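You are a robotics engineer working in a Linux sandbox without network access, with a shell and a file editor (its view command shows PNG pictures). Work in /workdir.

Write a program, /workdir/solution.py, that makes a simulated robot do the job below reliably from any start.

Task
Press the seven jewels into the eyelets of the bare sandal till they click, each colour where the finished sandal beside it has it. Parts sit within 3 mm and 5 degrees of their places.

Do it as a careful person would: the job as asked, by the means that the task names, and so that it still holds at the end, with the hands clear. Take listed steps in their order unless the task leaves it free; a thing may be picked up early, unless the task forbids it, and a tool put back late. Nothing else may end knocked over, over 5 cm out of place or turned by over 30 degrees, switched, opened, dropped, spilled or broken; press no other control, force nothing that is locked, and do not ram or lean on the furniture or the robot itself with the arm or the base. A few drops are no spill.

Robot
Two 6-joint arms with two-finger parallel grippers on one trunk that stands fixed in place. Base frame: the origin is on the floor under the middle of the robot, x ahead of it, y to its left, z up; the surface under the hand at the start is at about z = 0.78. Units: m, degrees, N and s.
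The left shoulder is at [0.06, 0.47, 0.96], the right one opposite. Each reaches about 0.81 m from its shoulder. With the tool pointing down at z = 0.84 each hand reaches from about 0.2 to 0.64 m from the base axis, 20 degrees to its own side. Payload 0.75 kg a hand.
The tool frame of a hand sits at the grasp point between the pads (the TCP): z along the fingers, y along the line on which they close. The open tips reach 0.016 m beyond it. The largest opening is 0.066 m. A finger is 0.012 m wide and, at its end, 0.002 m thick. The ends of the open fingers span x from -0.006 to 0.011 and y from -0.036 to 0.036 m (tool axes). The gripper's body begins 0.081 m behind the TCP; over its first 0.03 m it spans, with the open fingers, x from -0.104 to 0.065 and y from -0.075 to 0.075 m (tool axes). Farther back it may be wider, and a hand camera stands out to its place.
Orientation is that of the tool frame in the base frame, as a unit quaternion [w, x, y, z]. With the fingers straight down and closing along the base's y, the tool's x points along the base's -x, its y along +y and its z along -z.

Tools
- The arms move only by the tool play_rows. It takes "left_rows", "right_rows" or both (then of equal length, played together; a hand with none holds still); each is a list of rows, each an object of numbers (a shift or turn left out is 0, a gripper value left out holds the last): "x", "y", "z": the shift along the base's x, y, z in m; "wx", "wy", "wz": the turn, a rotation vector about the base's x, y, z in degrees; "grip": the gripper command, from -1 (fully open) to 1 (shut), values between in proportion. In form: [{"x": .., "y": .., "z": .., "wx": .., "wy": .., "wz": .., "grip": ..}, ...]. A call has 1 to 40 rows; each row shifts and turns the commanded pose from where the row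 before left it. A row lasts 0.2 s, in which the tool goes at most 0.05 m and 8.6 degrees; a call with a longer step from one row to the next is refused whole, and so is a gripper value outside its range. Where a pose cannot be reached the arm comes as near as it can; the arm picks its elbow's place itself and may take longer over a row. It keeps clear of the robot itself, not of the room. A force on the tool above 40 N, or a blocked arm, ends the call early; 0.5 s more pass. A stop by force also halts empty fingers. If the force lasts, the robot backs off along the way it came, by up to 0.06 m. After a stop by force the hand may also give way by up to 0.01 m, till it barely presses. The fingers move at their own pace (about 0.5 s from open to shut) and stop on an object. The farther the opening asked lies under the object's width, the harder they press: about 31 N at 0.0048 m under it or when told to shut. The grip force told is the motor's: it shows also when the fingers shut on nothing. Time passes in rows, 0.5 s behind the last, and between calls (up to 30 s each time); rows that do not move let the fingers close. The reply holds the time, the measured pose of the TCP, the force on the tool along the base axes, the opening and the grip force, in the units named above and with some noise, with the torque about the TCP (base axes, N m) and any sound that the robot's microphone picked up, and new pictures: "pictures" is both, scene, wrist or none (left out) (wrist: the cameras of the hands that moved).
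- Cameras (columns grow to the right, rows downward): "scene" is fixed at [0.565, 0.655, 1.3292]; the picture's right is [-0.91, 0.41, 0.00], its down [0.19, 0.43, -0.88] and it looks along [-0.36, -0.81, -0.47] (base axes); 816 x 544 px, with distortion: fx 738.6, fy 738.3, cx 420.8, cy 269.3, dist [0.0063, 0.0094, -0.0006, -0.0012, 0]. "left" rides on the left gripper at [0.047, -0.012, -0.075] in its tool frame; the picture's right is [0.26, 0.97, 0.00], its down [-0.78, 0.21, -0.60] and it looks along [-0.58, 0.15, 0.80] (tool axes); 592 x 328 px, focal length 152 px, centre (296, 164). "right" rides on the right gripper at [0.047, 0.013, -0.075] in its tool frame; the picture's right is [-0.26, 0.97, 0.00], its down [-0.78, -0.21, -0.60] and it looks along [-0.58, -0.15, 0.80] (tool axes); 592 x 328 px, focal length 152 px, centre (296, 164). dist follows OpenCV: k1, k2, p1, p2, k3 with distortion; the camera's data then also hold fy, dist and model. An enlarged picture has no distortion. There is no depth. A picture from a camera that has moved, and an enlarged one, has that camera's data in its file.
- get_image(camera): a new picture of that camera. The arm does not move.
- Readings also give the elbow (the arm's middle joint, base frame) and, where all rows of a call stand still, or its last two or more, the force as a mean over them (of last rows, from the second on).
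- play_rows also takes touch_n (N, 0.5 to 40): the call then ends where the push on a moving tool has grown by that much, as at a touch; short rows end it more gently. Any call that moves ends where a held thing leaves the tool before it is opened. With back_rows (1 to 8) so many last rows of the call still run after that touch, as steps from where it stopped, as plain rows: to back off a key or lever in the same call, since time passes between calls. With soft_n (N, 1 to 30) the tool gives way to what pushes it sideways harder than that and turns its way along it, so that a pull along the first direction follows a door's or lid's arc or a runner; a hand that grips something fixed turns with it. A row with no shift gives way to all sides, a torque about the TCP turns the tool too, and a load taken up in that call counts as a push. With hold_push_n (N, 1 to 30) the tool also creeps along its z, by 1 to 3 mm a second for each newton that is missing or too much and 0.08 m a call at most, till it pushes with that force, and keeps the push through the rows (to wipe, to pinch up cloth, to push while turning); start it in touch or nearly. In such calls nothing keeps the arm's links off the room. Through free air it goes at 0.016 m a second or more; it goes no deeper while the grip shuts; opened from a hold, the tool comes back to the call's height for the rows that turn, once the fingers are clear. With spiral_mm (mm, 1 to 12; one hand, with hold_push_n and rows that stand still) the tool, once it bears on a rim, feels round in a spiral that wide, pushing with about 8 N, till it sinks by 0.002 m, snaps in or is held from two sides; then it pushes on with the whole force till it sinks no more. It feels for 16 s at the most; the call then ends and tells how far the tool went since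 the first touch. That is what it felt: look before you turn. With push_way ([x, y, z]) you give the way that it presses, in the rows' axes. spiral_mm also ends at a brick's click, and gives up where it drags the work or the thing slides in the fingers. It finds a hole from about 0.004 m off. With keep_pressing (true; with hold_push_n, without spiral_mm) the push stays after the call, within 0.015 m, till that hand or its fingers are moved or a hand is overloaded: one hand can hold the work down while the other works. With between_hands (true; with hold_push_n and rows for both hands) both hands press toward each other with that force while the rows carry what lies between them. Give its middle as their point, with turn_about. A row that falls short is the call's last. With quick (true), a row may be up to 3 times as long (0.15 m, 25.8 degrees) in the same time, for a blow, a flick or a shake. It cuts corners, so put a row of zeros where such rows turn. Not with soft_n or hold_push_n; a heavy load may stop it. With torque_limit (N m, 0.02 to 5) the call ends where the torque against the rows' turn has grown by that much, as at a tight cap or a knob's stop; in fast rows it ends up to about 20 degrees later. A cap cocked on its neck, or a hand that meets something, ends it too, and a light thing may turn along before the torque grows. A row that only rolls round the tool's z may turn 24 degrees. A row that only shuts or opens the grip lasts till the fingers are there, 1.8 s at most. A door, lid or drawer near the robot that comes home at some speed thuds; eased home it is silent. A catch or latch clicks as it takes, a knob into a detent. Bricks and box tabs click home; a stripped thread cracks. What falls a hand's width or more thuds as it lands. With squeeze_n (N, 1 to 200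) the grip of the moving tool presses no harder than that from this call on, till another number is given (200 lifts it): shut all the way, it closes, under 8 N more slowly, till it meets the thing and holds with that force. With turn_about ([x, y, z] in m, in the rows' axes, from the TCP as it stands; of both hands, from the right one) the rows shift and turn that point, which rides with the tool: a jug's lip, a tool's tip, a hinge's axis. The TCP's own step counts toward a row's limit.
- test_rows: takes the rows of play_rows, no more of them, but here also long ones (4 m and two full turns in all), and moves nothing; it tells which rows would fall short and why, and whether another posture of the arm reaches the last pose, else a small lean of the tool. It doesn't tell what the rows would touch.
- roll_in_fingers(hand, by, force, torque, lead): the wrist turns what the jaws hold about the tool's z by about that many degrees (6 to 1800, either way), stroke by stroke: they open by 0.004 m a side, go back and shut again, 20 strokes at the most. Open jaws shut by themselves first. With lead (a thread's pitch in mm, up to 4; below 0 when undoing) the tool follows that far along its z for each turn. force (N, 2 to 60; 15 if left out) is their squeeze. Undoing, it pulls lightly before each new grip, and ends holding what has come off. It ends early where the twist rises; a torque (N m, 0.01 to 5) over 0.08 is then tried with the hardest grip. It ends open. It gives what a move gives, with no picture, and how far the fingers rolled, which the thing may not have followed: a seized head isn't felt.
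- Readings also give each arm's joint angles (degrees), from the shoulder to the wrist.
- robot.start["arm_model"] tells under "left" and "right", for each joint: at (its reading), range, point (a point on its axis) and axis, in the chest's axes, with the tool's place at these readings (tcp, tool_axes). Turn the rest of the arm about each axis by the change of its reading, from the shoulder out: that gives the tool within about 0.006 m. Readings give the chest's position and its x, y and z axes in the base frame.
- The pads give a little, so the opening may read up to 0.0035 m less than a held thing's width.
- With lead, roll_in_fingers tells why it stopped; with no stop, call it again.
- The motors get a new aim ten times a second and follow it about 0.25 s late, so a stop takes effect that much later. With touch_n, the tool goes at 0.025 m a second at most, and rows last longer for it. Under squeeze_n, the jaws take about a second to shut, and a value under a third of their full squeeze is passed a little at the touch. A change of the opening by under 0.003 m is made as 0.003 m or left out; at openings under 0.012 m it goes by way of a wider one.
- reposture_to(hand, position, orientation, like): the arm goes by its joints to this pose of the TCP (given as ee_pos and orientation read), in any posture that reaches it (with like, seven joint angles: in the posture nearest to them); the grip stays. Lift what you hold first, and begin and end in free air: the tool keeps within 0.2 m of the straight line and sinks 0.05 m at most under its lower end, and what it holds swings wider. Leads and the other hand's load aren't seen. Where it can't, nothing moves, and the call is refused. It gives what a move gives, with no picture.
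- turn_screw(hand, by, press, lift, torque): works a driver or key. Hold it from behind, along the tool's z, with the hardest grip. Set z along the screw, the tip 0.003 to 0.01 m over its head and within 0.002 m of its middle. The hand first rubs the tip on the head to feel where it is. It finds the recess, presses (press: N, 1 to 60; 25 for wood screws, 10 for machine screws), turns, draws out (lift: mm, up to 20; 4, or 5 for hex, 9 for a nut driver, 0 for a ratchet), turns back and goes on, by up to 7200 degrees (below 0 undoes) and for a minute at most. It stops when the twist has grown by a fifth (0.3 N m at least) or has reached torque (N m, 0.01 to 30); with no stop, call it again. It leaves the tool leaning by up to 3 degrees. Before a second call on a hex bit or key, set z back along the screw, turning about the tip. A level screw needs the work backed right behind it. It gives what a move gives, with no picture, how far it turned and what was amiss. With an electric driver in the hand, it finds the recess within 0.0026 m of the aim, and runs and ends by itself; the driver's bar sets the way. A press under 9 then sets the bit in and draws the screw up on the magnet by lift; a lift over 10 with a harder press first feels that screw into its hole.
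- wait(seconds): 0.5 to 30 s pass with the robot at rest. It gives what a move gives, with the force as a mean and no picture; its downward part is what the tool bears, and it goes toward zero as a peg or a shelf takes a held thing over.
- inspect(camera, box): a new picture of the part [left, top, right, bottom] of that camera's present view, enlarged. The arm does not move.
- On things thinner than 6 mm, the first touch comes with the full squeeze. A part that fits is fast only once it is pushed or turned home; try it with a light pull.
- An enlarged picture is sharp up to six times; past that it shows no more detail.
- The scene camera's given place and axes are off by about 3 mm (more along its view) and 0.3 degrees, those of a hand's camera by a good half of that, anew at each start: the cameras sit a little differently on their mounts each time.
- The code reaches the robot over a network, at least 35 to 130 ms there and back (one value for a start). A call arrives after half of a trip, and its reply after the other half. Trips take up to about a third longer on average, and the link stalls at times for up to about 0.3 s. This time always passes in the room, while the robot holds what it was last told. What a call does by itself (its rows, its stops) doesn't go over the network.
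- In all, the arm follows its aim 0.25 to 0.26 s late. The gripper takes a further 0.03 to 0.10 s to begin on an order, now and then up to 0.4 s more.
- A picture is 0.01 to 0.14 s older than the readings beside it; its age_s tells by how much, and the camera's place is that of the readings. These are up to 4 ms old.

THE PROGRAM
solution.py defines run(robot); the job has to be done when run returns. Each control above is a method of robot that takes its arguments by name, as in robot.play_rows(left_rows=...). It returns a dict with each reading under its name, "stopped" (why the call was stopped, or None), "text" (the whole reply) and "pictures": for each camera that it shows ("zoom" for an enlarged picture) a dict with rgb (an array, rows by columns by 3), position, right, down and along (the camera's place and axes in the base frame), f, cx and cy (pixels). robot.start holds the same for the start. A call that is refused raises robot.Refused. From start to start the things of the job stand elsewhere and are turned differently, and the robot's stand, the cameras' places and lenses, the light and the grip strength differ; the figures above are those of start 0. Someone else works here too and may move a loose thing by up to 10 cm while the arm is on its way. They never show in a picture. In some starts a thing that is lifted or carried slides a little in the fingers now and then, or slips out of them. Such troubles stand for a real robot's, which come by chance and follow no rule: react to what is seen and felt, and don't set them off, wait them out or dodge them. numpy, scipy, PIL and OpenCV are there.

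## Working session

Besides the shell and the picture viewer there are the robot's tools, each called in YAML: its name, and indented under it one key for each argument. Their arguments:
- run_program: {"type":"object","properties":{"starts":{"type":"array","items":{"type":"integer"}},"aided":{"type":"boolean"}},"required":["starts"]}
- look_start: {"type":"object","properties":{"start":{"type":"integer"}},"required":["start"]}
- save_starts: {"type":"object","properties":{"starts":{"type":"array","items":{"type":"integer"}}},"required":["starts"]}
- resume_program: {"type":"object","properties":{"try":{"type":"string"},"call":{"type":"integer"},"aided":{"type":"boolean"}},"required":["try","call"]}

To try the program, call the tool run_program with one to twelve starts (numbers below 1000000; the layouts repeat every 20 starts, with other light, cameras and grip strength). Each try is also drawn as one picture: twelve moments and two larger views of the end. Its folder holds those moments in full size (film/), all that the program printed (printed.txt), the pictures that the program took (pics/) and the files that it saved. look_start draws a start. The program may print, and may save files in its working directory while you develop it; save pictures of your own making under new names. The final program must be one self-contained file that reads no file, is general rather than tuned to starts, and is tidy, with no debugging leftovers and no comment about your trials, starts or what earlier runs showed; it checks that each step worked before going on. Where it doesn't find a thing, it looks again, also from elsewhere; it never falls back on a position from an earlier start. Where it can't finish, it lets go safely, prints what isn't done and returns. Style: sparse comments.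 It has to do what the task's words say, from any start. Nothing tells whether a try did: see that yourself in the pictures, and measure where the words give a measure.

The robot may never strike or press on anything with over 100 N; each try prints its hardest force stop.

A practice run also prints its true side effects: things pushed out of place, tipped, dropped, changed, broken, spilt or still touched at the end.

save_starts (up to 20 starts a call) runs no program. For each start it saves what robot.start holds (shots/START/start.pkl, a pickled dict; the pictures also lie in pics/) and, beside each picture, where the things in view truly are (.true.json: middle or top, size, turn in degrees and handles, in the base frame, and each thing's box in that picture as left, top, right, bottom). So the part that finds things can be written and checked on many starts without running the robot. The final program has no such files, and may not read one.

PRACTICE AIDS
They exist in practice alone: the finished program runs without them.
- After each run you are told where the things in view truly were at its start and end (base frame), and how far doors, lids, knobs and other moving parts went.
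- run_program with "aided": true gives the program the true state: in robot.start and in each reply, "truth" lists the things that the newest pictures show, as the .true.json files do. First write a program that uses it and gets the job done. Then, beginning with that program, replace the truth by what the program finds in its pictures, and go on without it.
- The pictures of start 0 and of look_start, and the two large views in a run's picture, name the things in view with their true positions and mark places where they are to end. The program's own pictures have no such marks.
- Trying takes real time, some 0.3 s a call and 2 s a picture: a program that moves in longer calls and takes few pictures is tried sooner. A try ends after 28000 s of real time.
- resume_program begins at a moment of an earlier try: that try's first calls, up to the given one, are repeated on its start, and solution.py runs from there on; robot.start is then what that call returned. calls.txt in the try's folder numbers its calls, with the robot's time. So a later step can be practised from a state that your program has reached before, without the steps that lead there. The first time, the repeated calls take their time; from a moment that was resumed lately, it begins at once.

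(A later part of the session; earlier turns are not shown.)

```bash
cd /workdir; cat src/h_job.py src/z_run.py
```

```text
# ---------------------------------------------------------------- the job

PATIENCE, MOST_PRESSINGS = 40, 2
SEARCH_STEPS = [(0, 0), (0.09, 0), (0, -0.12), (0, 0.12), (-0.07, 0),
                (0.09, -0.12), (0.09, 0.12), (0, 0.24), (0, -0.24)]
# A jewel between the fingers seems farther from the camera than it is, by this share.
LOOKS_FARTHER = 0.015
# Where a set jewel lies in the tool's frame when the fingertips stand on its stone.
ASTRIDE = Pose(DOWN, (PAD + MM, 0, TIP + TOP - 0.6 * MM))


class Job:
    """The right hand lifts a jewel by its pin; the left takes it over by the cup and presses it in."""

    def __init__(self, robot):
        self.robot = robot
        self.sounds = []
        self.left, self.right = Hand(robot, "left", self.sounds), Hand(robot, "right", self.sounds)
        self.strap = self.sample = self.board = self.tones = None
        self.filled, self.clicked = list(NONE_SET), list(NONE_SET)
        self.pressings, self.miscoloured = [0] * len(EYELETS), []
        self.fast = self.fumbles = 0
        self.reviewed, self.in_doubt = False, False
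        self.views, self.misses = [], []

    @property
    def straps(self):
        return [self.strap, self.sample]

    # ------------------------------------------------------------ sandals

    def strap_view(self, strap, radius):
        view = self.left.look(strap.p, radius)
        if self.left.held is not None:
            cup = np.vstack([circle((0, 0, z), 8 * MM, 12)[0] for z in (-HALF_CUP, TOP)])
            view.plain = copy.copy(view)
            view.hidden = view.hidden.copy()
            view.hide((view.tool * self.left.held)(cup))
        return view

    def seek_strap(self, filled, near):
        """Looks from one place after another for a strap that has just these places filled."""
        hand = self.left
        height = 0.24 if hand.held is None else 0.13
        for step in SEARCH_STEPS:
            place = np.r_[near[:2] + step, TABLE + STRAP_HEIGHT]
            with contextlib.suppress(Failed):
                hand.travel(hand.over(place, height))
                wide = hand.look(place, 0.13)
                for guess in strap_guesses(wide, place, 0.2):
                    strap = self.confirm_strap(wide, guess, filled)
                    if strap:
                        return strap
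        raise NotFound("a sandal is not to be found")

    def confirm_strap(self, wide, guess, filled):
        toe = toe_ahead(wide, guess)
        if abs(toe) < 0.2:
            return None
        guess = guess * Pose(about(UP, 180 * (toe < 0)))
        view = self.strap_view(guess, 0.06)
        strap, fit = fit_strap(view, guess, filled, 0.012, 0.07)
        if fit < 0.52 or not view.sees(view.project(strap(EYELETS))).all() or angle(strap.z, UP) > 14:
            return None
        if self.tones is not None and norm((strap.p - self.sample.p)[:2]) < 0.05:
            return None
        unlike = sum(bare == full for bare, full in zip(bare_eyelets(view, strap), filled))
        return self.left.plumb(view, strap) if unlike <= 1 else None

    def study_sandals(self):
        self.strap = self.seek_strap(NONE_SET, np.array([0.4, 0.17]))
        self.sample = self.seek_strap(ALL_SET, self.strap.p + 0.08 * AHEAD)
        self.tones = stone_tones(self.left.look(self.sample.p, 0.05), self.sample)
        self.board = level(self.sample) * SAMPLE_ON_BOARD.inv()
        self.left.travel(self.left.rest)

    def track_strap(self, within):
        """Measures the strap anew, and with it the jewel in the hand."""
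        hand = self.left
        view = self.strap_view(self.strap, 0.04 + within / 2)
        strap, fit = fit_strap(view, self.strap, self.filled, within, 0.05 if within > 0.01 else 0.025)
        if within < 0.01:
            fit = support(view, lambda eye: joined(strap_parts(self.filled, eye)), strap, least=0.08)
        if fit < 0.5 or angle(strap.z, UP) > 14:
            return False
        if hand.held is not None:
            # An eyelet behind the jewel would falsify its distance, so that is kept.
            jewel = Jewel(view.plain, view.tool * hand.held, 0.0002, 0.01, (1.0, 0.6, 0.4, 0.4))
            if jewel.fit > 0.4:
                hand.held = view.tool.inv() * jewel.pose
        self.strap = hand.plumb(view, strap) if within > 0.01 and fit > 0.7 else strap
        return True

    # ------------------------------------------------------------ loose jewels

    def seek_jewels(self):
        """Yields the loose jewels in sight, for one place to look from after another."""
        rack = self.board(RACK.pose.p)[:2]
        places = [np.array([x, y]) for x in (0.34, 0.48, 0.6) for y in np.arange(-0.5, 0.55, 0.17)]
        places.sort(key=lambda place: norm(place - rack))
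        self.views = []
        for place in [rack + (0, -0.02), rack + (0.08, -0.05), rack + (0.03, 0.06)] + places:
            place = np.r_[place, TABLE + 0.015]
            hand, other = (self.right, self.left) if place[1] < 0.06 else (self.left, self.right)
            try:
                self.withdraw(other)
                hand.open_to(FULL_OPENING)
                hand.travel(hand.over(place, 0.25))
            except Failed:
                continue
            view = hand.look(place, 0.11)
            self.views.append(view)
            board, fit = fit_board(view, level(self.board), 0.11, 10, 0.05)
            if fit > 0.62:
                self.board = hand.plumb(view, board) if fit > 0.85 else board
            yield view, self.loose_jewels(view, place)

    def loose_jewels(self, view, place):
        jewels = []
        for spot in jewel_spots(view, place, 0.22, 12):
            if all(norm(spot[:2] - jewel.p[:2]) > 0.017 for jewel in jewels):
                jewel = find_jewel(view, spot, 0.012)
                if jewel and jewel.score > 0.48 and self.is_loose(jewel):
                    pixel = view.project(jewel.pose.p)
                    if view.sees(pixel, 6):
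                        jewels.append(Pose(settled(jewel.pose).R, view.on_level(pixel, TABLE + 0.018)))
        return jewels

    def is_loose(self, jewel):
        """Tells loose jewels from set ones and from eyelets, which look like jewels seen end-on."""
        sight = jewel.pose.p - jewel.eye
        above = jewel.eye + sight * (TABLE + STRAP_HEIGHT - jewel.eye[2]) / sight[2]
        on_strap, on_sample = (norm((above - strap.p)[:2]) < 0.062 for strap in self.straps)
        on_strap |= norm(sight) < 0.2 and jewel.pose.p[2] > TABLE + STRAP_HEIGHT - 0.012
        toppled = max(abs(jewel.pose.z[2]), abs(jewel.pose.z @ unit(sight))) < 0.7 and jewel.score > 0.68
        return not on_sample and (toppled or not on_strap)

    def sandals(self):
        """The sandals' frames as the right hand finds them, by way of the board."""
        sample = self.board * SAMPLE_ON_BOARD
        if norm(sample.p - self.sample.p) > 0.04:
            return [level(strap) for strap in self.straps]
        return [sample * level(self.sample).inv() * level(self.strap), sample]

    def plan(self, hand, jewel, eye, neighbours):
        blocks = [block.placed(self.board) for block in (TABLE_TOP, BOARD, RACK)]
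        blocks += [block.placed(strap) for block in SANDAL for strap in self.sandals()]
        blocks = blocks_round(jewel, eye, blocks)
        blocks += [Block(Pose(p=jewel.p + d + 0.008 * UP), (0.011, 0.011), 0.011) for d in neighbours]
        tried = [(part, x) for place, part, x in self.misses if norm((place - jewel.p)[:2]) < 0.025]
        return plan_grasp(hand, jewel, (PIN, CUP) if hand is self.right else (CUP,), blocks, self.straps, tried)

    def fetch(self):
        """Takes up the easiest jewel; first those close to the sandal, as a knock on it loosens the set ones."""
        for view, jewels in self.seek_jewels():
            choices = []
            for jewel in jewels:
                neighbours = [other.p - jewel.p for other in jewels if 0 < norm(other.p - jewel.p) < 0.06]
                failures = sum(norm((place - jewel.p)[:2]) < 0.025 for place, _, _ in self.misses)
                from_sandal = min(block.placed(self.sandals()[0]).beside(jewel.p) for block in SANDAL)
                urgent = failures < 3 and from_sandal < 0.035
                for hand in (self.right, self.left):
                    cost = self.plan(hand, jewel, view.pose.p, neighbours)[0] + 40 * failures + 60 * (hand is self.left)
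                    cost -= 300 * urgent
                    if cost < np.inf and failures < 6:
                        choices.append((cost, hand, jewel, neighbours))
                        if cost < 130:
                            break
            if choices:
                return self.pick(*min(choices, key=lambda choice: choice[0])[1:])
        self.in_doubt = True
        del self.misses[::2]
        raise NotFound("no more jewels are to be found")

    def pick(self, hand, jewel, neighbours):
        self.withdraw(self.left if hand is self.right else self.right)
        self.misses.append([jewel.p, None, UP])
        hand.open_to(FULL_OPENING)
        hand.travel(hand.over(jewel.p, 0.11, 0.36))
        found = hand.see(jewel.p, 0.028)
        jewel = settled(found.pose)
        if not self.is_loose(found):
            raise Failed("that is no loose jewel")
        board, fit = fit_board(hand.look(jewel.p, 0.1), level(self.board), 0.015, 2, 0.01)
        if fit > 0.62:
            self.board = board
        for leeway in (13, 18, 25):
            cost, *plan = self.plan(hand, jewel, found.eye, neighbours)
            if cost == np.inf:
                raise Failed("the jewel is out of reach")
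            tool, grasp = plan
            self.misses[-1][1:] = grasp.part, tool.R[:, 0]
            hand.move(grasp.tool(jewel, tool.R, 0.09))
            near = hand.approach(jewel, grasp, tool.R)
            if angle(settled(near).z, jewel.z) < leeway:
                break
            jewel, self.misses[-1][1] = Pose(settled(near).R, jewel.p), None
            hand.shift(-0.05 * hand.pose.z)
        else:
            raise Failed("it is not clear how the jewel lies")
        hand.take(near, grasp, tool.R)
        hand.shift(0.012 * UP, pace=0.006)
        hand.shift(0.015 * UP)
        if not hand.holds(grasp.part):
            raise Failed("the jewel slipped out")
        self.misses.pop()
        self.fumbles = 0

    def lay(self, hand):
        """Lays the held jewel on its side where the right hand can take it by the pin."""
        with contextlib.suppress(Failed):
            hand.see_held()
        spot = free_spot(self.views, {hand, self.right}, self.straps)
        cost, *plan = plan_laying(hand, spot, self.straps)
        if cost == np.inf:
            raise Failed("there is no way to lay the jewel down")
        self.withdraw(self.left if hand is self.right else self.right)
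        hand.travel(plan[0].shifted(0.035 * UP))
        hand.touch_down(plan[0])
        hand.open_to(0.024)
        hand.play([], rest=3)
        hand.shift(0.02 * UP - 0.02 * hand.pose.z, pace=0.012)

    def hand_over(self):
        giver, taker = self.right, self.left
        self.fumbles += 1
        held = giver.see_held().local
        lean = angle(held.z, -UP) / 2
        if not 35 < lean < WIDEST_PITCH / 2:
            return self.lay(giver)
        drop = 0.075 * np.sin(np.radians(lean)) - 0.094 * np.cos(np.radians(lean))
        place = np.array([np.clip(self.strap.p[0] + 0.05, 0.36, 0.48), np.clip(self.strap.p[1] - 0.16, -0.04, 0.03),
                          TABLE + 0.13 + max(drop, 0.0)])
        R = about(AHEAD, lean) @ about(UP, -90) @ DOWN
        R = turn_onto(R @ held.z, about(AHEAD, -lean) @ UP) @ R
        self.withdraw(taker)
        giver.travel(Pose(R, place - R @ held.p))
        jewel, R = giver.see_held().pose, about(AHEAD, -lean) @ DOWN
        if angle(jewel.z, -R[:, 2]) > 12:
            raise Failed("the jewel has turned in the fingers")
        # The taker first comes aslant, as the jewel's lean does not show end-on.
        grasp, aslant = (Grasp(CUP, about(LEFT, tilt) @ -UP, 12 * MM) for tilt in (0, 18))
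        taker.open_to(FULL_OPENING)
        taker.move(grasp.tool(jewel, R, 0.085).shifted(0.03 * R[:, 0]))
        jewel = Pose(jewel.R, taker.see(jewel.p, 0.035, jewel.z).pose.p)
        seen = taker.approach(jewel, aslant, R)
        taker.take(seen if angle(seen.z, jewel.z) < 20 else Pose(jewel.R, seen.p), grasp, R)
        giver.open_to(0.016)
        giver.shift(-0.05 * giver.pose.z, pace=0.02)
        self.withdraw(giver)

    # ------------------------------------------------------------ setting

    def eyelets_like(self, tone):
        """The places where the sample has a stone of this tone, the likest first."""
        gaps = np.array([norm(chroma(tone) - chroma(other)) for other in self.tones])
        return [k for k in np.argsort(gaps) if norm(chroma(self.tones[k]) - chroma(self.tones[gaps.argmin()])) < 0.25]

    def above(self, k, local, height):
        """Tool pose that holds the local pose that high over its seat, the fingers closing along the sandal."""
        R = self.strap.R @ DOWN
        R = R if R[0, 0] < 0 else R @ about(UP, 180)
        R = turn_onto(R @ local.z, self.strap.z) @ R
        return Pose(R, self.strap(EYELETS[k] + SEAT + height * UP) - R @ local.p)

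    def offset(self, k):
        return self.strap.inv()(self.left.pose((self.left.held or ASTRIDE).p)) - EYELETS[k] - SEAT

    def come_over(self, k, local, height=0.06):
        hand = self.left
        self.withdraw(self.right)
        hand.travel(self.above(k, local, height))
        if not self.track_strap(0.025):
            self.strap = self.seek_strap(self.filled, self.strap.p)
            hand.travel(self.above(k, local, height))
            if not self.track_strap(0.025):
                raise Failed("the sandal is not where it was")

    def close_in(self, k, height, within):
        self.left.move(self.above(k, self.left.held or ASTRIDE, height), pace=0.015 if height > 0.012 else 0.005)
        if not self.track_strap(within):
            raise Failed("the sandal is not where it was")

    def line_up(self, k, height):
        """Hovers that high till it is right over the seat, then comes down on it."""
        for leeway in np.arange(0.6, 1.5, 0.1):
            self.close_in(k, height, 0.005)
            if norm(self.offset(k)[:2]) < leeway * MM:
                break
        self.close_in(k, 0.0, 0.008)
        offset = self.offset(k)
        if offset[2] > 4.8 * MM or norm(offset[:2]) > 2.5 * MM:
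            raise Failed("the hand came down beside the eyelet")

    def set_jewel(self):
        hand = self.left
        jewel = hand.see_held()
        free = [] if jewel.tone is None else [k for k in self.eyelets_like(jewel.tone) if not self.filled[k]]
        if not free or angle(hand.held.z, -UP) > 20:
            self.in_doubt = not free
            return self.lay(hand)
        k = free[0]
        self.come_over(k, hand.held)
        hand.see_held()
        hand.held = hand.held.shifted(LOOKS_FARTHER * (hand.mount.p - hand.held.p))
        self.close_in(k, PIN_LENGTH + 0.018, 0.008)
        self.reviewed, self.in_doubt = False, True
        self.line_up(k, PIN_LENGTH + 0.004)
        self.press(k, (5, 9, 12, 15))
        hand.open_to(0.025)
        self.filled[k], self.pressings[k] = True, 0
        self.lift_off(k)

    def press(self, k, forces):
        self.left.press(forces)
        self.clicked[k] = "snap" in self.sounds

    def lift_off(self, k):
        self.left.shift(0.03 * self.strap.z, pace=0.015)
        self.in_doubt = not self.clicked[k]

    def count_clicks(self):
        """A pop does not tell which jewel came loose, so all are suspect till as many have clicked again."""
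        self.fast = max(0, self.fast + self.sounds.count("snap") - self.sounds.count("pop"))
        if "pop" in self.sounds:
            print("A jewel has come loose again.")
            self.reviewed, self.in_doubt = False, True
        self.sounds.clear()
        if self.fast < sum(self.clicked):
            self.clicked, self.pressings = list(NONE_SET), [0] * len(EYELETS)
        elif self.fast == sum(self.filled) and not self.in_doubt:
            self.clicked = list(self.filled)

    def press_with_tips(self, k):
        """Presses with the fingertips astride the stone's top, where they cannot slip off."""
        hand = self.left
        self.pressings[k] += 1
        self.reviewed, self.in_doubt = False, True
        hand.open_to(0.01)
        self.come_over(k, ASTRIDE, 0.045)
        self.close_in(k, 0.015, 0.008)
        self.line_up(k, 0.006)
        self.press(k, range(5, 10 + 8 * self.pressings[k], 4))
        self.lift_off(k)

    def pull_out(self, k):
        hand = self.left
        grasp = Grasp(CUP, -UP, 9 * MM)
        self.reviewed, self.in_doubt = False, True
        hand.open_to(FULL_OPENING)
        self.come_over(k, grasp.local)
        jewel, R = hand.see(self.strap(EYELETS[k] + SEAT), 0.006, self.strap.z).pose, hand.pose.R
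        hand.take(hand.approach(jewel, grasp, R), grasp, R)
        self.filled[k] = self.clicked[k] = False
        self.miscoloured = []
        hand.shift(0.02 * self.strap.z, pace=0.004)

    def review(self):
        """Looks which eyelets hold a jewel, and whether each stands upright and has the sample's colour."""
        hand = self.left
        hand.open_to(FULL_OPENING)
        self.come_over(0, Pose(DOWN, (0.03, 0, TIP)), 0.07)
        view = hand.look(self.strap.p, 0.05)
        for k, bare in enumerate(bare_eyelets(view, self.strap)):
            jewel = Jewel(view, self.strap * Pose(p=EYELETS[k] + SEAT), 0.002, 0.15)
            self.filled[k] = not bare and jewel.fit > 0.45 and angle(jewel.pose.z, self.strap.z) < 25
            self.clicked[k] = self.clicked[k] and self.filled[k]
        tones = stone_tones(view, self.strap)
        self.miscoloured = [k for k, tone in enumerate(tones) if self.filled[k] and k not in self.eyelets_like(tone)]
        if self.fast > sum(self.filled):
            self.fast = sum(self.clicked)
        self.reviewed, self.in_doubt = True, False

    # ------------------------------------------------------------ course of the work

    def withdraw(self, hand):
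        if norm(hand.pose.p - hand.rest.p) > 0.03:
            hand.travel(hand.rest)

    def back_off(self):
        """After a step that did not work: the hands go back the way they came, keeping what they hold."""
        for hand in (self.left, self.right):
            with contextlib.suppress(Failed, self.robot.Refused):
                if not hand.loaded:
                    hand.held = None
                if norm(hand.pose.p - hand.rest.p) > 0.03 and (hand.held is None or hand.pose.p[2] < TABLE + 0.1):
                    hand.shift(-0.04 * hand.pose.z, pace=0.015)

    def step(self):
        unfastened = [k for k in np.argsort(self.pressings, kind="stable") if self.filled[k] and not self.clicked[k]]
        for hand in (self.left, self.right):
            if not hand.loaded:
                hand.held = None
        if self.tones is None:
            self.study_sandals()
        elif self.left.holds(CUP):
            self.set_jewel()
        elif self.right.holds(PIN) and self.fumbles < 3:
            self.hand_over()
        elif self.right.held is not None:
            self.lay(self.right)
        elif self.in_doubt or (all(self.clicked) and not self.reviewed):
            self.review()
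        elif self.miscoloured:
            self.pull_out(self.miscoloured[0])
        elif not unfastened:
            self.fetch()
        elif self.pressings[unfastened[0]] < MOST_PRESSINGS:
            self.press_with_tips(unfastened[0])
        else:
            self.pull_out(unfastened[0])

    def work(self):
        for hand in (self.left, self.right):
            with contextlib.suppress(Failed):
                hand.calibrate()
        patience, best, trouble = PATIENCE, 0, "the steps do not lead on"
        while patience > 0 and not (all(self.clicked) and self.reviewed and not self.miscoloured):
            patience -= 1
            try:
                self.step()
            except (Failed, self.robot.Refused) as failure:
                trouble = failure
                print(f"A step did not work: {failure}.")
                patience -= 10 if isinstance(failure, NotFound) else 1
                self.back_off()
            self.count_clicks()
            if sum(self.clicked) > best:
                patience, best = PATIENCE, sum(self.clicked)
        self.finish(trouble)

    def finish(self, trouble):
        for hand in (self.left, self.right):
            for _ in range(3):
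                with contextlib.suppress(Failed, self.robot.Refused):
                    if hand.loaded:
                        self.lay(hand)
            with contextlib.suppress(Failed, self.robot.Refused):
                self.withdraw(hand)
        lacking = ", ".join(name for k, name in enumerate(PLACES) if not self.clicked[k] or k in self.miscoloured)
        if lacking:
            print(f"Not done: no jewel of the right colour has clicked into these eyelets: {lacking}; {trouble}.")
        elif not self.reviewed:
            print(f"All seven jewels have clicked in, but the last look at them is not done; {trouble}.")
        else:
            print("All seven jewels have clicked in and match the sample.")


def run(robot):
    Job(robot).work()
```

```bash
cd /workdir; cat x/dbg.py; cat ly.py sm.py
```

```text
import time,traceback,pickle,sys
_LOGF=[]
ROB=[None]
def P(*a):
    r=ROB[0]; _LOGF.append('%4d %6.1f '%(r.n,r.t)+' '.join(str(x) for x in a))
def wrap(obj,name,after=None,before=None):
    f=getattr(obj,name) if not isinstance(obj,dict) else obj[name]
    def g(*a,**k):
        if before: before(*a,**k)
        try: r=f(*a,**k)
        except Failed as e:
            if name in('step',): P('FAILED',e)
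            raise
        if after: after(r,*a,**k)
        return r
    if isinstance(obj,dict): obj[name]=g
    else: setattr(obj,name,g)
def mm(v): return np.round(np.asarray(v)*1e3,1)
G=globals(); SURVEY=[False]; KEEP=[]
def keep(kind,view,**k):
    KEEP.append(dict(kind=kind,n=_N[0],jpg=cv2.imencode('.jpg',np.asarray(view.raw,np.uint8),[1,96])[1],f=view.f,c=view.c,R=view.pose.R,p=view.pose.p,hidden=cv2.imencode('.png',view.hidden)[1],**k))
def _fj(J,view,place,within,axis=None,cone=180):
    if view.depth(place)>0.23:
        if J: P('    spot',mm(place),round(J.score,2),'tilt %.0f'%angle(J.pose.z,UP))
        return
    if J is None: P('  n%d no jewel'%_N[0]); note(view,[],'none'); return
    loc=view.tool.inv()*J.pose
    P('  n%d jewel s%.2f fit%.2f'%(_N[0],J.score,J.fit),'at',mm(J.pose.p),'tilt %.0f'%angle(J.pose.z,UP),'local',mm(loc.p),loc.z,'tone',None if J.tone is None else np.round(J.tone))
    keep('jewel',view,place=place,within=within,axis=axis,cone=cone,JR=J.pose.R,Jp=J.pose.p,score=J.score)
    note(view,[(jewel_outline,J.pose)],'s%.2f'%J.score)
wrap(G,'find_jewel',_fj)
def _fs(r,view,guess,filled,within,lean):
    P('  n%d strap s%.2f'%(_N[0],r[1]),mm(r[0].p),np.degrees(turn_of(r[0].R)),''.join('x' if f else 'o' for f in filled))
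    keep('strap',view,gR=guess.R,gp=guess.p,filled=list(filled),within=within,lean=lean,SR=r[0].R,Sp=r[0].p,score=r[1])
    note(view,[(lambda e:joined(strap_parts(filled,e)),r[0])],'strap %.2f'%r[1])
wrap(G,'fit_strap',_fs)
wrap(G,'fit_parts',lambda r,view,parts,guess,*a:P('  calib',round(r[1],2),mm((guess.inv()*r[0]).p)) if parts.func is finger_parts else None)
def _js(r,view,place,*a): P('  n%d survey'%_N[0],mm(place)); keep('survey',view,place=place); note(view,[(lambda e:circle(0,.012,20),Pose(np.eye(3),p)) for p in r],'survey')
wrap(G,'jewel_spots',_js)
def _sg(r,view,place,*a): P('  n%d guesses'%_N[0],mm(place),[(mm(g.p),round(toe_ahead(view,g),2)) for g in r]); keep('wide',view,place=place); note(view,[(lambda e:joined(strap_parts(NONE_SET,e)),g) for g in r],'wide')
wrap(G,'strap_guesses',_sg)
wrap(G,'bare_eyelets',lambda r,*a:P('  bare',''.join('o' if b else 'x' for b in r)))
def _fb(r,view,guess,*a):
    P('  n%d board s%.2f'%(_N[0],r[1]),mm(r[0].p),np.degrees(turn_of(r[0].R))); note(view,[(lambda e:BOARD_LINES,r[0])],'board %.2f'%r[1])
wrap(G,'fit_board',_fb)
wrap(G,'cup_gap',lambda r,l:P('  gap %.1f'%(r*1e3)) if sys._getframe(2).f_code.co_name=='snug_up' else None)
wrap(G,'support',lambda r,*a,**k:P('  support %.2f'%r) if k else None)
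def _pg(r,hand,jewel,parts,blocks,*a):
    if sys._getframe(3).f_code.co_name=='pick' and len(r)>1: P('  plan cost %.0f tight %.0f'%(r[0],tightness(r[1],r[2],hand.mount.p,blocks,3.5)),'walls',[(round(float(b.beside(jewel.p))*1e3),round((b.pose.p[2]-jewel.p[2])*1e3)) for b in blocks if b.beside(jewel.p)<.03])
wrap(G,'plan_grasp',_pg)
_V0=View.__init__
def _vi(s,rgb,*a):
    _V0(s,rgb,*a); s.raw=rgb
View.__init__=_vi
_J0=Jewel.__init__
def _ji(s,*a,**k):
    _J0(s,*a,**k)
    if sys._getframe(1).f_code.co_name=='review': P('   seat fit %.2f tilt %.0f'%(s.fit,angle(s.pose.z,a[1].z)),mm(a[1].inv()(s.pose.p)))
Jewel.__init__=_ji
wrap(Job,'review',lambda r,s:P('  filled',''.join('C' if c else 'x' if f else 'o' for f,c in zip(s.filled,s.clicked))))
wrap(G,'stone_tones',lambda r,*a:P('  tones',np.round(r).astype(int).tolist()))
wrap(G,'free_spot',lambda r,*a:P('  spot',mm(r)))
wrap(G,'plan_laying',lambda r,h,*a:P('  laying cost %.0f'%r[0],*(['tooltilt %.0f jeweltilt %.0f'%(angle(r[1].z,-UP),angle((r[1]*h.held).z,UP))] if len(r)>1 else [])))
for n in('step','study_sandals','fetch','pick','lay','hand_over','set_jewel','press_with_tips','seek_strap','back_off','review','pull_out','finish'):
    if hasattr(Job,n): wrap(Job,n,before=(lambda n:lambda *a:P(n.upper(),*[x.side for x in a if isinstance(x,Hand)]) if n!='step' else None)(n))
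wrap(Job,'eyelets_like',lambda r,s,t:P('  eyelet',[int(k) for k in r],np.array([norm(chroma(t)-chroma(o)) for o in s.tones])))
wrap(Job,'close_in',lambda r,s,k,h,w:P('  offset h%.0f'%(h*1e3),mm(s.offset(k)),'F',s.left.force,'held',s.left.held and mm(s.left.held.p)))
wrap(Hand,'approach',before=lambda h,j,g,R:P(' take',h.side,g.part,int(round(np.degrees(np.arctan2(g.local.z[0],-g.local.z[2])))),'skew %.0f'%np.degrees(np.arcsin(g.local.z[1])),'open %.0f'%(g.opening*1e3),'tilt %.0f'%angle(R[:,2],-UP),'want',mm(g.local.p),'q',np.round(np.degrees(h.chain.posture(g.tool(j,R)))) if h.chain.posture(g.tool(j,R)) is not None else None))
wrap(Grasp,'misfit',lambda r,*a:P('  misfit %.2f'%r,'blocked'*bool(a[2])))
wrap(Arm,'play',lambda r,h,poses,grip=None,rest=0,**o:P('  ',h.side,'grip',grip,o,'w %.1f'%(h.width*1e3),'F',h.force,mm(h.pose.p)) if grip==1 or sys._getframe(2).f_code.co_name=='press' else None)
_mv=Arm.move
def _move(h,goal,*a,**k):
    q0,l0,sl,p0=h.q.copy(),h.lead.copy(),h.slack(),h.pose
    pl=h.play; got=[]
    h.play=lambda poses,**o:(got.append(poses),pl(poses,**o))[1]
    try: _mv(h,goal,*a,**k)
    finally: del h.play
    KEEP.append(dict(kind='move',side=h.side,by=sys._getframe(2).f_code.co_name,q0=q0,l0=l0,slack=sl,q=h.q.copy(),aim=h.chain.inverse(got[0][-1],h.q)[0],goal=h.chain.inverse(goal,h.q)[0],miss=h.pose.to(goal),way=p0.to(goal),F=h.force,R=h.pose.R))
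Arm.move=_move
wrap(Hand,'plumb',lambda r,h,*a:P('  lean',h.side,np.degrees(h.lean)))
wrap(Arm,'touch_down',lambda r,h,p:P('  touched',mm(h.pose.p-p.p),'F',h.force))
wrap(Arm,'move',lambda r,h,goal,*a,**k:P('  !! far off',h.side,mm(h.pose.to(goal)[:3]),'F',h.force) if norm(h.pose.to(goal)[:3])>0.012 else None)
class Spy:
    def __init__(s,robot): s._r=robot; s.n=0; s.t=0
    def __getattr__(s,name):
        f=getattr(s._r,name)
        if name in('start','Refused'): return f
        def g(**k):
            r=f(**k); s.n+=1; s.t=r.get('time',s.t)
            odd={a:b for a,b in r.items() if a=='heard' or 'reach' in a or (a=='stopped' and b)}
            if odd: P('  !!',name,odd)
            return r
        return g
def run(robot):
    robot=ROB[0]=Spy(robot); t=time.process_time(); job=Job(robot)
    try: job.work()
    except Exception: P(traceback.format_exc()); print(traceback.format_exc()[-600:])
    finally:
        open('log.txt','w').write('\n'.join(_LOGF)); pickle.dump(KEEP,open('keep.pkl','wb'))
        print('fails',sum('FAILED' in l for l in _LOGF),'clicked',sum(job.clicked),'filled',sum(job.filled),'cpu %.0f'%(time.process_time()-t))
import sys,glob,re,numpy as np
# ly.py RUN : for each lay: how it was picked, laying tilt, how it was found afterwards
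for d in sorted(glob.glob(f'/workdir/runs/{sys.argv[1]}_*'),key=lambda d:int(d.split('start')[1])):
    L=open(d+'/log.txt').read().split('\n'); out=[]
    num=lambda s:np.array(re.findall(r'-?\d+\.?\d*',s),float)
    take='';tilt='';t0=''
    for i,l in enumerate(L):
        m=re.search(r'jewel s.* tilt (\d+)',l)
        if m: tilt=m[1]
        if ' take ' in l: w=l.split(); take='%s:%s%s(t%s)'%(w[3][0],w[4],w[5],tilt)
        if ' LAY ' in l:
            blk=L[i:i+8]
            sp=[num(b.split('spot')[1]) for b in blk if ' spot [' in b and '    spot' not in b]; jt=[b.split('jeweltilt')[1] for b in blk if 'jeweltilt' in b]
            if not(sp and jt): out.append(take+' ?'); continue
            res=None
            for j in range(i+5,min(i+60,len(L))):
                if '    spot' in L[j]:
                    v=num(L[j].split('spot')[1])
                    if v[3]>.42 and np.hypot(*(v[:2]-sp[0][:2]))<45 and (res is None or np.hypot(*(v[:2]-sp[0][:2]))<res[0]): res=(np.hypot(*(v[:2]-sp[0][:2])),v[4])
                if 'PICK' in L[j]: break
            out.append('%s lay%s>%s'%(take,jt[0].strip(),'%.0f@%.0f'%res[::-1] if res else '-'))
    print(d.split('start')[1],' | '.join(out))
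import sys,glob,re,collections
tot=collections.Counter(); steps=collections.Counter()
for d in sorted(glob.glob(f'/workdir/runs/{sys.argv[1]}_*'),key=lambda d:int(d.split('start')[1])):
    cur='';take='';s=d.split('start')[1]
    for l in open(d+'/log.txt'):
        m=re.match(r'\s*\d+\s+[\d.]+ ([A-Z_]{3,})',l)
        if m and m[1] not in('FAILED','BACK_OFF','SEEK_STRAP'): cur=m[1]; take=''; steps[cur]+=1
        if ' take ' in l: w=l.split(); take=w[3][0]+':'+w[4]+('' if cur!='PICK' else ('<70' if abs(int(w[5]))<70 else '>125' if abs(int(w[5]))>125 else '')); steps[cur+' '+take]+=1
        if 'FAILED' in l: tot[(cur+' '+take,re.sub(r'\(.*','',l.split('FAILED')[1].strip())[:40],s)]+=1
K=collections.defaultdict(list)
for (a,b,s),n in tot.items(): K[(a,b)].append(f'{s}x{n}' if n>1 else s)
for k in sorted(K): print(k[0],'|',k[1],'|',' '.join(K[k]))
print(dict(steps))
```

```bash
cd /workdir; ls runs | grep 027; head -40 runs/027_start116/log.txt | cut -c1-220; head -30 runs/027_start116/calls.txt | cut -c1-200; python3 ly.py 027
```

```text
027_start111
027_start112
027_start113
027_start114
027_start115
027_start116
027_start117
027_start118
027_start119
027_start126
027_start130
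027_start131
   2    5.9   !! play_rows {'stopped': 'stopped in row 19 (left hand): the arm was blocked; the commanded pose is now the measured one'}
   5    8.9   calib 0.45 [-1.8 -1.3  0.6]
   7   10.9   calib 0.48 [-1.8 -1.3  0.6]
   9   13.0   calib 0.45 [-1.6 -1.3  0.8]
  11   15.1   calib 0.49 [-1.6 -1.4  0.9]
  11   15.1 STUDY_SANDALS
  11   15.1 SEEK_STRAP
  12   16.3   !! play_rows {'left hand out of reach, approached as far as the arm can': 'row 2 (row 2: joint 3, 5 at its end (1 is at the shoulder); short by 0.015 m and 0.0 degrees)'}
  12   16.3   !! far off left [ 56.4 134.7  48.5] F [-1.4  2.3 -6.1]
  13   16.3   n0 guesses [400. 170. 849.] [(array([507.5, 108.7, 873.4]), 0.0), (array([386.8, 107.3, 849. ]), 0.39), (array([328.9,  77.4, 873.4]), 0.0), (array([470.8, 132.8, 849. ]), 0.13)]
  14   16.3   n1 strap s0.98 [387.  105.6 851.3] [ 0.62 -5.87  1.6 ] ooooooo
  14   16.3   bare ooooooo
  14   16.3   lean left [-5.27  2.67  0.  ]
  14   16.3 SEEK_STRAP
  15   18.1   !! play_rows {'left hand out of reach, approached as far as the arm can': 'row 2 (row 2: joint 3, 5 at its end (1 is at the shoulder); short by 0.009 m and 1.0 degrees)'}
  15   18.1   !! far off left [72.8 84.9 40.1] F [-4.2  6.  -4.6]
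  16   18.1   n2 guesses [447.4 103.3 849. ] [(array([495.6, 109.5, 849. ]), 0.0), (array([366.6, 103.5, 849. ]), 0.38), (array([558.2, 103.7, 824.7]), -0.45), (array([453.9, 133.1, 824.7]), 0.26)]
  17   18.1   n3 strap s0.19 [364.8  99.9 851.3] [ 0.55 -2.48 -0.25] xxxxxxx
  18   18.1   n4 strap s0.29 [551.6  94.8 829.2] [  4.92   1.51 -39.24] xxxxxxx
  19   18.1   n5 strap s0.24 [453.6 130.7 824.5] [ 2.52 -2.43 88.59] xxxxxxx
  20   20.5   !! play_rows {'left hand out of reach, approached as far as the arm can': 'row 2 (row 2: joint 3, 5 at its end (1 is at the shoulder); short by 0.018 m and 2.0 degrees)'}
  20   20.5   !! far off left [128.9  98.3  33.6] F [-1.   1.7  0.2]
  21   20.5   n6 guesses [537.4 103.3 849. ] [(array([494.1, 108. , 849. ]), 0.42), (array([453.4, 132.7, 824.7]), 0.0), (array([557.8, 103.4, 824.7]), -0.44), (array([613.7, 236. , 874.4]), 0.0)]
  22   20.5   n7 strap s0.90 [492.3 107.  845.3] [0.73 0.49 1.81] xxxxxxx
  22   20.5   bare xxxxxxx
  22   20.5   lean left [-5.28  1.8   0.  ]
  23   20.5   tones [[216, 115, 107], [234, 235, 225], [236, 237, 229], [118, 194, 133], [115, 196, 135], [118, 144, 208], [116, 143, 210]]
  24   22.5   !! play_rows {'left hand out of reach, approached as far as the arm can': 'row 2 (row 2: joint 3, 5 at its end (1 is at the shoulder); short by 0.021 m and 0.0 degrees)'}
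  24   22.5   !! far off left [-33.7 284.7 -61.4] F [ 6.  -8.2  7.6]
  24   22.5 FETCH
  25   23.6   !! play_rows {'left hand out of reach, approached as far as the arm can': 'row 2 (row 2: joint 3, 5 at its end (1 is at the shoulder); short by 0.019 m and 0.0 degrees)'}
  25   23.6   !! far off left [-34.4 284.9 -56.4] F [ 2.  -4.4  5.2]
  28   27.8   n8 board s0.95 [428.9  11.8 808.1] [ 4.16  2.97 -0.45]
  28   27.8   lean right [-5.11  0.05  0.  ]
  28   27.8   n9 survey [ 421.1 -203.   795. ]
  28   27.8     spot [ 375.6 -285.5  795. ] 0.91 tilt 88
  28   27.8     spot [ 444.6 -276.5  795. ] 0.85 tilt 82
  28   27.8     spot [ 488.6 -275.5  795. ] 0.83 tilt 86
  28   27.8   n10 jewel s0.95 fit0.96 at [ 365.  -107.6  786.2] tilt 169 local [ 77.3 113.7 242.9] [0.11 0.25 0.96] tone None
  28   27.8     spot [ 442.6 -148.5  795. ] 0.7 tilt 13
1 1.0 s play_rows
2 5.9 s play_rows
3 6.9 s play_rows
4 8.9 s play_rows
5 9.0 s inspect
6 10.9 s play_rows
7 10.9 s inspect
8 13.0 s play_rows
9 13.1 s inspect
10 15.1 s play_rows
11 15.2 s inspect
12 16.3 s play_rows
13 16.4 s inspect
14 17.0 s inspect
15 18.1 s play_rows
16 18.2 s inspect
17 18.8 s inspect
18 19.1 s inspect
19 19.4 s inspect
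20 20.5 s play_rows
21 20.6 s inspect
22 21.3 s inspect
23 21.5 s inspect
24 22.5 s play_rows
25 23.6 s play_rows
26 24.6 s play_rows
27 27.8 s play_rows
28 27.8 s inspect
29 35.9 s play_rows
30 36.9 s play_rows
111 r:cup114(t91) lay90>78@10 | r:cup-42(t4) lay75>78@15 | r:cup74(t89) lay90>93@10 | r:cup138(t175) lay115>154@9 | r:cup126(t125) lay100>81@9
112 r:cup-72(t93) lay90>91@11 | r:cup-42(t0) lay75>88@9
113 r:cup-42(t0) lay75>79@11 | r:cup138(t180) lay115>160@17 | r:cup138(t180) lay115>180@16 | r:cup138(t180) lay110>88@11
114 r:cup-42(t0) lay75>80@8 | r:cup-42(t5) lay75>85@4 | r:cup-42(t4) lay75>85@5 | r:cup-42(t0) lay75>80@8
115 r:cup138(t180) lay110>81@5 | r:cup-42(t4) lay75>76@5
116 r:pin102(t87) lay90>- | r:cup-42(t4) lay70>74@11 | r:cup104(t97) lay90>91@1 | r:cup138(t180) lay115>168@8 | r:cup138(t180) lay115>180@9 | r:cup138(t180) lay110>85@10 | r:cup-42(t0) lay75>77@11
117 r:cup84(t88) lay90>84@7 | r:cup90(t92) lay90>94@1 | r:cup114(t92) lay90>84@4
118 r:cup-42(t4) lay75>78@7 | r:cup-82(t85) lay90>78@4
119 r:cup90(t91) lay90>92@1 | r:cup90(t92) lay90>94@6 | r:cup-42(t0) lay75>88@11 | r:cup-42(t0) lay75>87@9 | r:cup-42(t0) lay75>77@16
126 r:cup138(t180) lay110>164@8 | r:cup138(t180) lay115>163@6 | r:cup-42(t0) lay75>83@22 | r:cup138(t180) lay110>180@8 | r:cup138(t175) lay115>163@7 | r:cup138(t180) lay115>159@2 | r:cup138(t180) lay115>165@5 | r:cup138(t180) lay115>162@8 | r:cup138(t180) lay110>90@21 | r:cup138(t180) lay115>180@11 | r:cup138(t174) lay115>163@6 | r:cup138(t180) lay115>124@16 | r:cup120(t118) lay95>90@12
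130 r:cup124(t122) lay100>88@17 | r:cup30(t0) lay75>93@7 | r:cup57(t54) lay90>80@22 | r:cup-164(t146) lay130>146@15 | r:cup138(t174) lay115>172@17 | r:cup138(t175) lay115>147@20 | r:cup138(t175) lay115>161@18 | r:cup138(t174) lay115>156@24 | r:cup138(t180) lay115>162@20 | r:cup138(t174) lay115>180@24 | r:cup138(t175) lay115>180@20 | r:cup138(t180) lay115>180@24 | r:cup138(t175) lay115>180@19 | r:cup138(t175) lay115>180@26 | r:cup138(t174) lay115>180@19 | r:cup138(t174) lay115>123@20 | r:cup120(t118) lay95>89@11
131 r:cup114(t92) lay90>81@13 | r:cup-42(t0) lay75>79@11 | r:cup72(t91) lay90>95@7 | r:cup138(t176) lay110>81@6
```

```bash
cd /workdir; cat pr.py; python3 pr.py 027 | cut -c1-260 | head -120
```

```text
import glob,re,sys,numpy as np
np.set_printoptions(precision=1,suppress=True,linewidth=200)
def vec(s): return np.array(list(map(float,s.split())))
A=[]
for d in sorted(sum([glob.glob('runs/%s_start*/log.txt'%r) for r in sys.argv[1:]],[])):
    L=open(d).read().split('\n'); rows=[]
    for i,l in enumerate(L):
        if 'offset h0' in l and 'None' not in l:
            v=[vec(x) for x in re.findall(r'\[([^\]]*)\]',l)]
            prev=[x for x in L[i-4:i] if 'offset h11' in x][-1]; p=vec(re.findall(r'\[([^\]]*)\]',prev)[0])
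            st=vec(re.findall(r'\[([^\]]*)\]',[x for x in L[i-3:i] if 'strap s' in x][-1])[0])
            u=st[:2]-[60,470]; u/=np.linalg.norm(u); t=np.array([-u[1],u[0]])
            zs=[];Fs=[];snap=pop=0
            for x in L[i+1:i+9]:
                if 'grip None' in x: w=re.findall(r'\[([^\]]*)\]',x); zs.append(vec(w[1])[2]); Fs.append(vec(w[0])[2])
                elif 'snap' in x: snap=1
                elif 'pop' in x: pop=1
                elif '!!' not in x: break
            rows.append((p[:2]@u,p[:2]@t,v[0][:2]@u,v[0][:2]@t,v[0][2],v[2][2],len(zs),(zs[0]-zs[-1]) if zs else 0,Fs[-1] if Fs else 0,snap,pop))
    R=np.array(rows); A+=rows
    print(d[5:17],'rad11 %4.1f rad0 %4.1f±%.1f tan0 %4.1f±%.1f z0 %.1f held %.1f'%(R[:,0].mean(),R[:,2].mean(),R[:,2].std(),R[:,3].mean(),R[:,3].std(),np.median(R[:,4]),np.median(R[:,5])),' '.join('%d:%.0f/%.0f%s'%(r[6],r[7],r[8],'P' if r[10] else '' if r[9] else '-') for r in R))
A=np.array(A); np.save('/tmp/pr.npy',A)
027_start111 rad11  0.1 rad0  0.1±0.3 tan0  0.0±0.5 z0 2.7 held 10.8 3:11/21P 3:7/21 1:0/15 2:5/19 3:14/24P 1:0/15 1:0/16
027_start112 rad11 -0.1 rad0  0.5±0.7 tan0 -0.3±0.3 z0 2.0 held 13.8 1:0/14 1:0/15 0:0/0- 2:1/21 2:2/23 1:0/17 1:0/15 2:2/17
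027_start113 rad11 -0.3 rad0  0.4±0.5 tan0  0.0±0.3 z0 1.4 held 11.6 2:2/21 1:0/18 2:1/20 0:0/0- 1:0/18 1:0/16 2:2/21 1:0/14
027_start114 rad11 -0.0 rad0  0.3±0.5 tan0 -0.1±0.3 z0 2.0 held 11.9 1:0/19 1:0/15 1:0/16 1:0/18 1:0/17 1:0/18 1:0/16
027_start115 rad11  0.2 rad0  0.2±0.3 tan0 -0.1±0.5 z0 2.7 held 11.3 3:11/18 2:8/17- 3:10/26 3:10/23 2:8/17 3:9/26 3:13/24
027_start116 rad11 -0.2 rad0  0.3±0.6 tan0 -0.2±0.4 z0 2.1 held 10.9 2:7/17- 2:4/17 2:7/19 3:8/21 3:13/24- 3:16/19 1:0/14
027_start117 rad11  0.1 rad0  0.3±0.3 tan0 -0.2±0.5 z0 2.9 held 11.7 1:0/14 1:0/13 2:1/21 1:0/16 1:0/17 1:0/17 2:1/20
027_start118 rad11 -0.1 rad0  0.3±0.3 tan0 -0.5±0.6 z0 2.8 held 10.3 1:0/19 1:0/13 1:0/19 1:0/17 1:0/16 2:2/18 1:0/19
027_start119 rad11 -0.0 rad0  0.6±0.9 tan0  0.3±0.4 z0 2.5 held 13.4 0:0/0- 2:7/16 2:2/20 1:0/13 2:2/20 2:6/18 2:4/17 1:0/18
027_start126 rad11 -0.0 rad0  0.5±0.2 tan0  0.1±0.4 z0 1.7 held 11.5 1:0/16 1:0/14 1:0/16 1:0/17 1:0/16 1:0/16 2:3/20
027_start130 rad11 -0.1 rad0 -0.1±0.4 tan0 -0.2±0.4 z0 2.1 held 11.8 2:2/19 2:1/18 1:0/16 1:0/17 1:0/14 1:0/13 2:3/18
027_start131 rad11 -0.1 rad0  0.4±0.4 tan0 -0.4±0.4 z0 2.2 held 11.3 3:11/20 3:10/21 3:13/21- 3:13/18 3:13/21 3:9/20 3:10/20
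```

```bash
cd /workdir; python3 - <<'E'
import pickle,glob,numpy as np
for f in sorted(glob.glob('shots/*/start.pkl'),key=lambda f:int(f.split('/')[1])):
    s=pickle.load(open(f,'rb'))
    l,r=s['left_joint angles'],s['right_joint angles']
    if min(l[3],r[3])<45: print(f.split('/')[1],l,r,s['left_ee_pos'],s['right_ee_pos'])
print(len(glob.glob('shots/*/start.pkl')))
print(s['arm_model']['left']['range'])
E
```

```text
1 [57.1, 43.5, 0.0, 32.2, 0.0, 105.3, 56.7] [36.7, -9.7, 0.0, 90.6, -0.1, 99.9, 36.6] [0.3516, 0.0193, 1.0111] [0.302, -0.2901, 1.1132]
8 [64.4, 39.0, 0.0, 40.5, 0.1, 101.7, 64.0] [12.3, -9.0, 0.0, 94.7, 0.1, 95.1, 12.1] [0.2875, -0.0044, 1.011] [0.3611, -0.4039, 1.0882]
9 [64.6, 41.0, 0.0, 36.8, 0.0, 103.3, 64.3] [1.4, -9.7, 0.0, 84.5, -0.1, 105.9, 1.3] [0.2875, -0.0101, 1.0114] [0.3551, -0.463, 1.145]
13 [65.1, 45.5, 0.0, 27.9, 0.1, 107.1, 64.8] [13.6, -12.2, 0.0, 97.8, 0.1, 95.2, 13.5] [0.2876, -0.0211, 1.0134] [0.343, -0.4012, 1.0893]
15 [56.9, 42.4, 0.0, 34.3, 0.2, 104.4, 56.6] [38.3, -2.3, 0.0, 83.4, -0.1, 99.7, 38.1] [0.351, 0.0217, 1.011] [0.328, -0.259, 1.1093]
16 [64.2, 37.9, 0.0, 42.3, 0.1, 100.8, 63.9] [18.9, 2.5, 0.0, 83.8, 0.2, 94.3, 18.8] [0.2879, -0.0012, 1.0115] [0.4095, -0.3492, 1.0761]
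19 [56.5, 39.5, 0.0, 39.5, 0.0, 102.1, 56.2] [10.5, -5.4, 0.0, 90.2, 0.1, 96.0, 10.4] [0.351, 0.0301, 1.0115] [0.3816, -0.41, 1.0917]
116 [64.5, 51.3, 0.0, 9.3, 0.1, 120.3, 64.2] [15.2, -6.4, 0.0, 100.7, 0.1, 86.3, 15.2] [0.2877, -0.008, 1.0493] [0.3714, -0.385, 1.0423]
156 [64.7, 41.4, 0.0, 36.1, 0.1, 103.6, 64.3] [4.1, -6.9, 0.0, 88.3, 0.2, 99.3, 4.0] [0.2873, -0.0109, 1.0113] [0.3765, -0.447, 1.1101]
176 [63.6, 36.9, 0.0, 37.5, 0.1, 106.6, 63.3] [13.9, -13.8, 0.0, 97.4, 0.1, 97.1, 13.8] [0.2878, 0.0099, 1.0451] [0.3336, -0.4017, 1.0992]
196 [63.4, 36.7, 0.0, 34.9, 0.1, 109.4, 63.0] [37.6, -4.1, 0.0, 80.6, 0.1, 104.3, 37.5] [0.2878, 0.0157, 1.0598] [0.3186, -0.2701, 1.1338]
203 [64.2, 38.1, 0.0, 41.9, 0.0, 101.0, 63.9] [15.4, -9.8, 0.0, 91.7, 0.0, 98.8, 15.2] [0.2877, -0.0018, 1.0112] [0.3515, -0.3899, 1.108]
40
[[-175.0, 175.0], [-104.0, 70.0], [0.0, 0.0], [2.0, 178.0], [-175.0, 175.0], [-105.0, 126.0], [-175.0, 175.0]]
```

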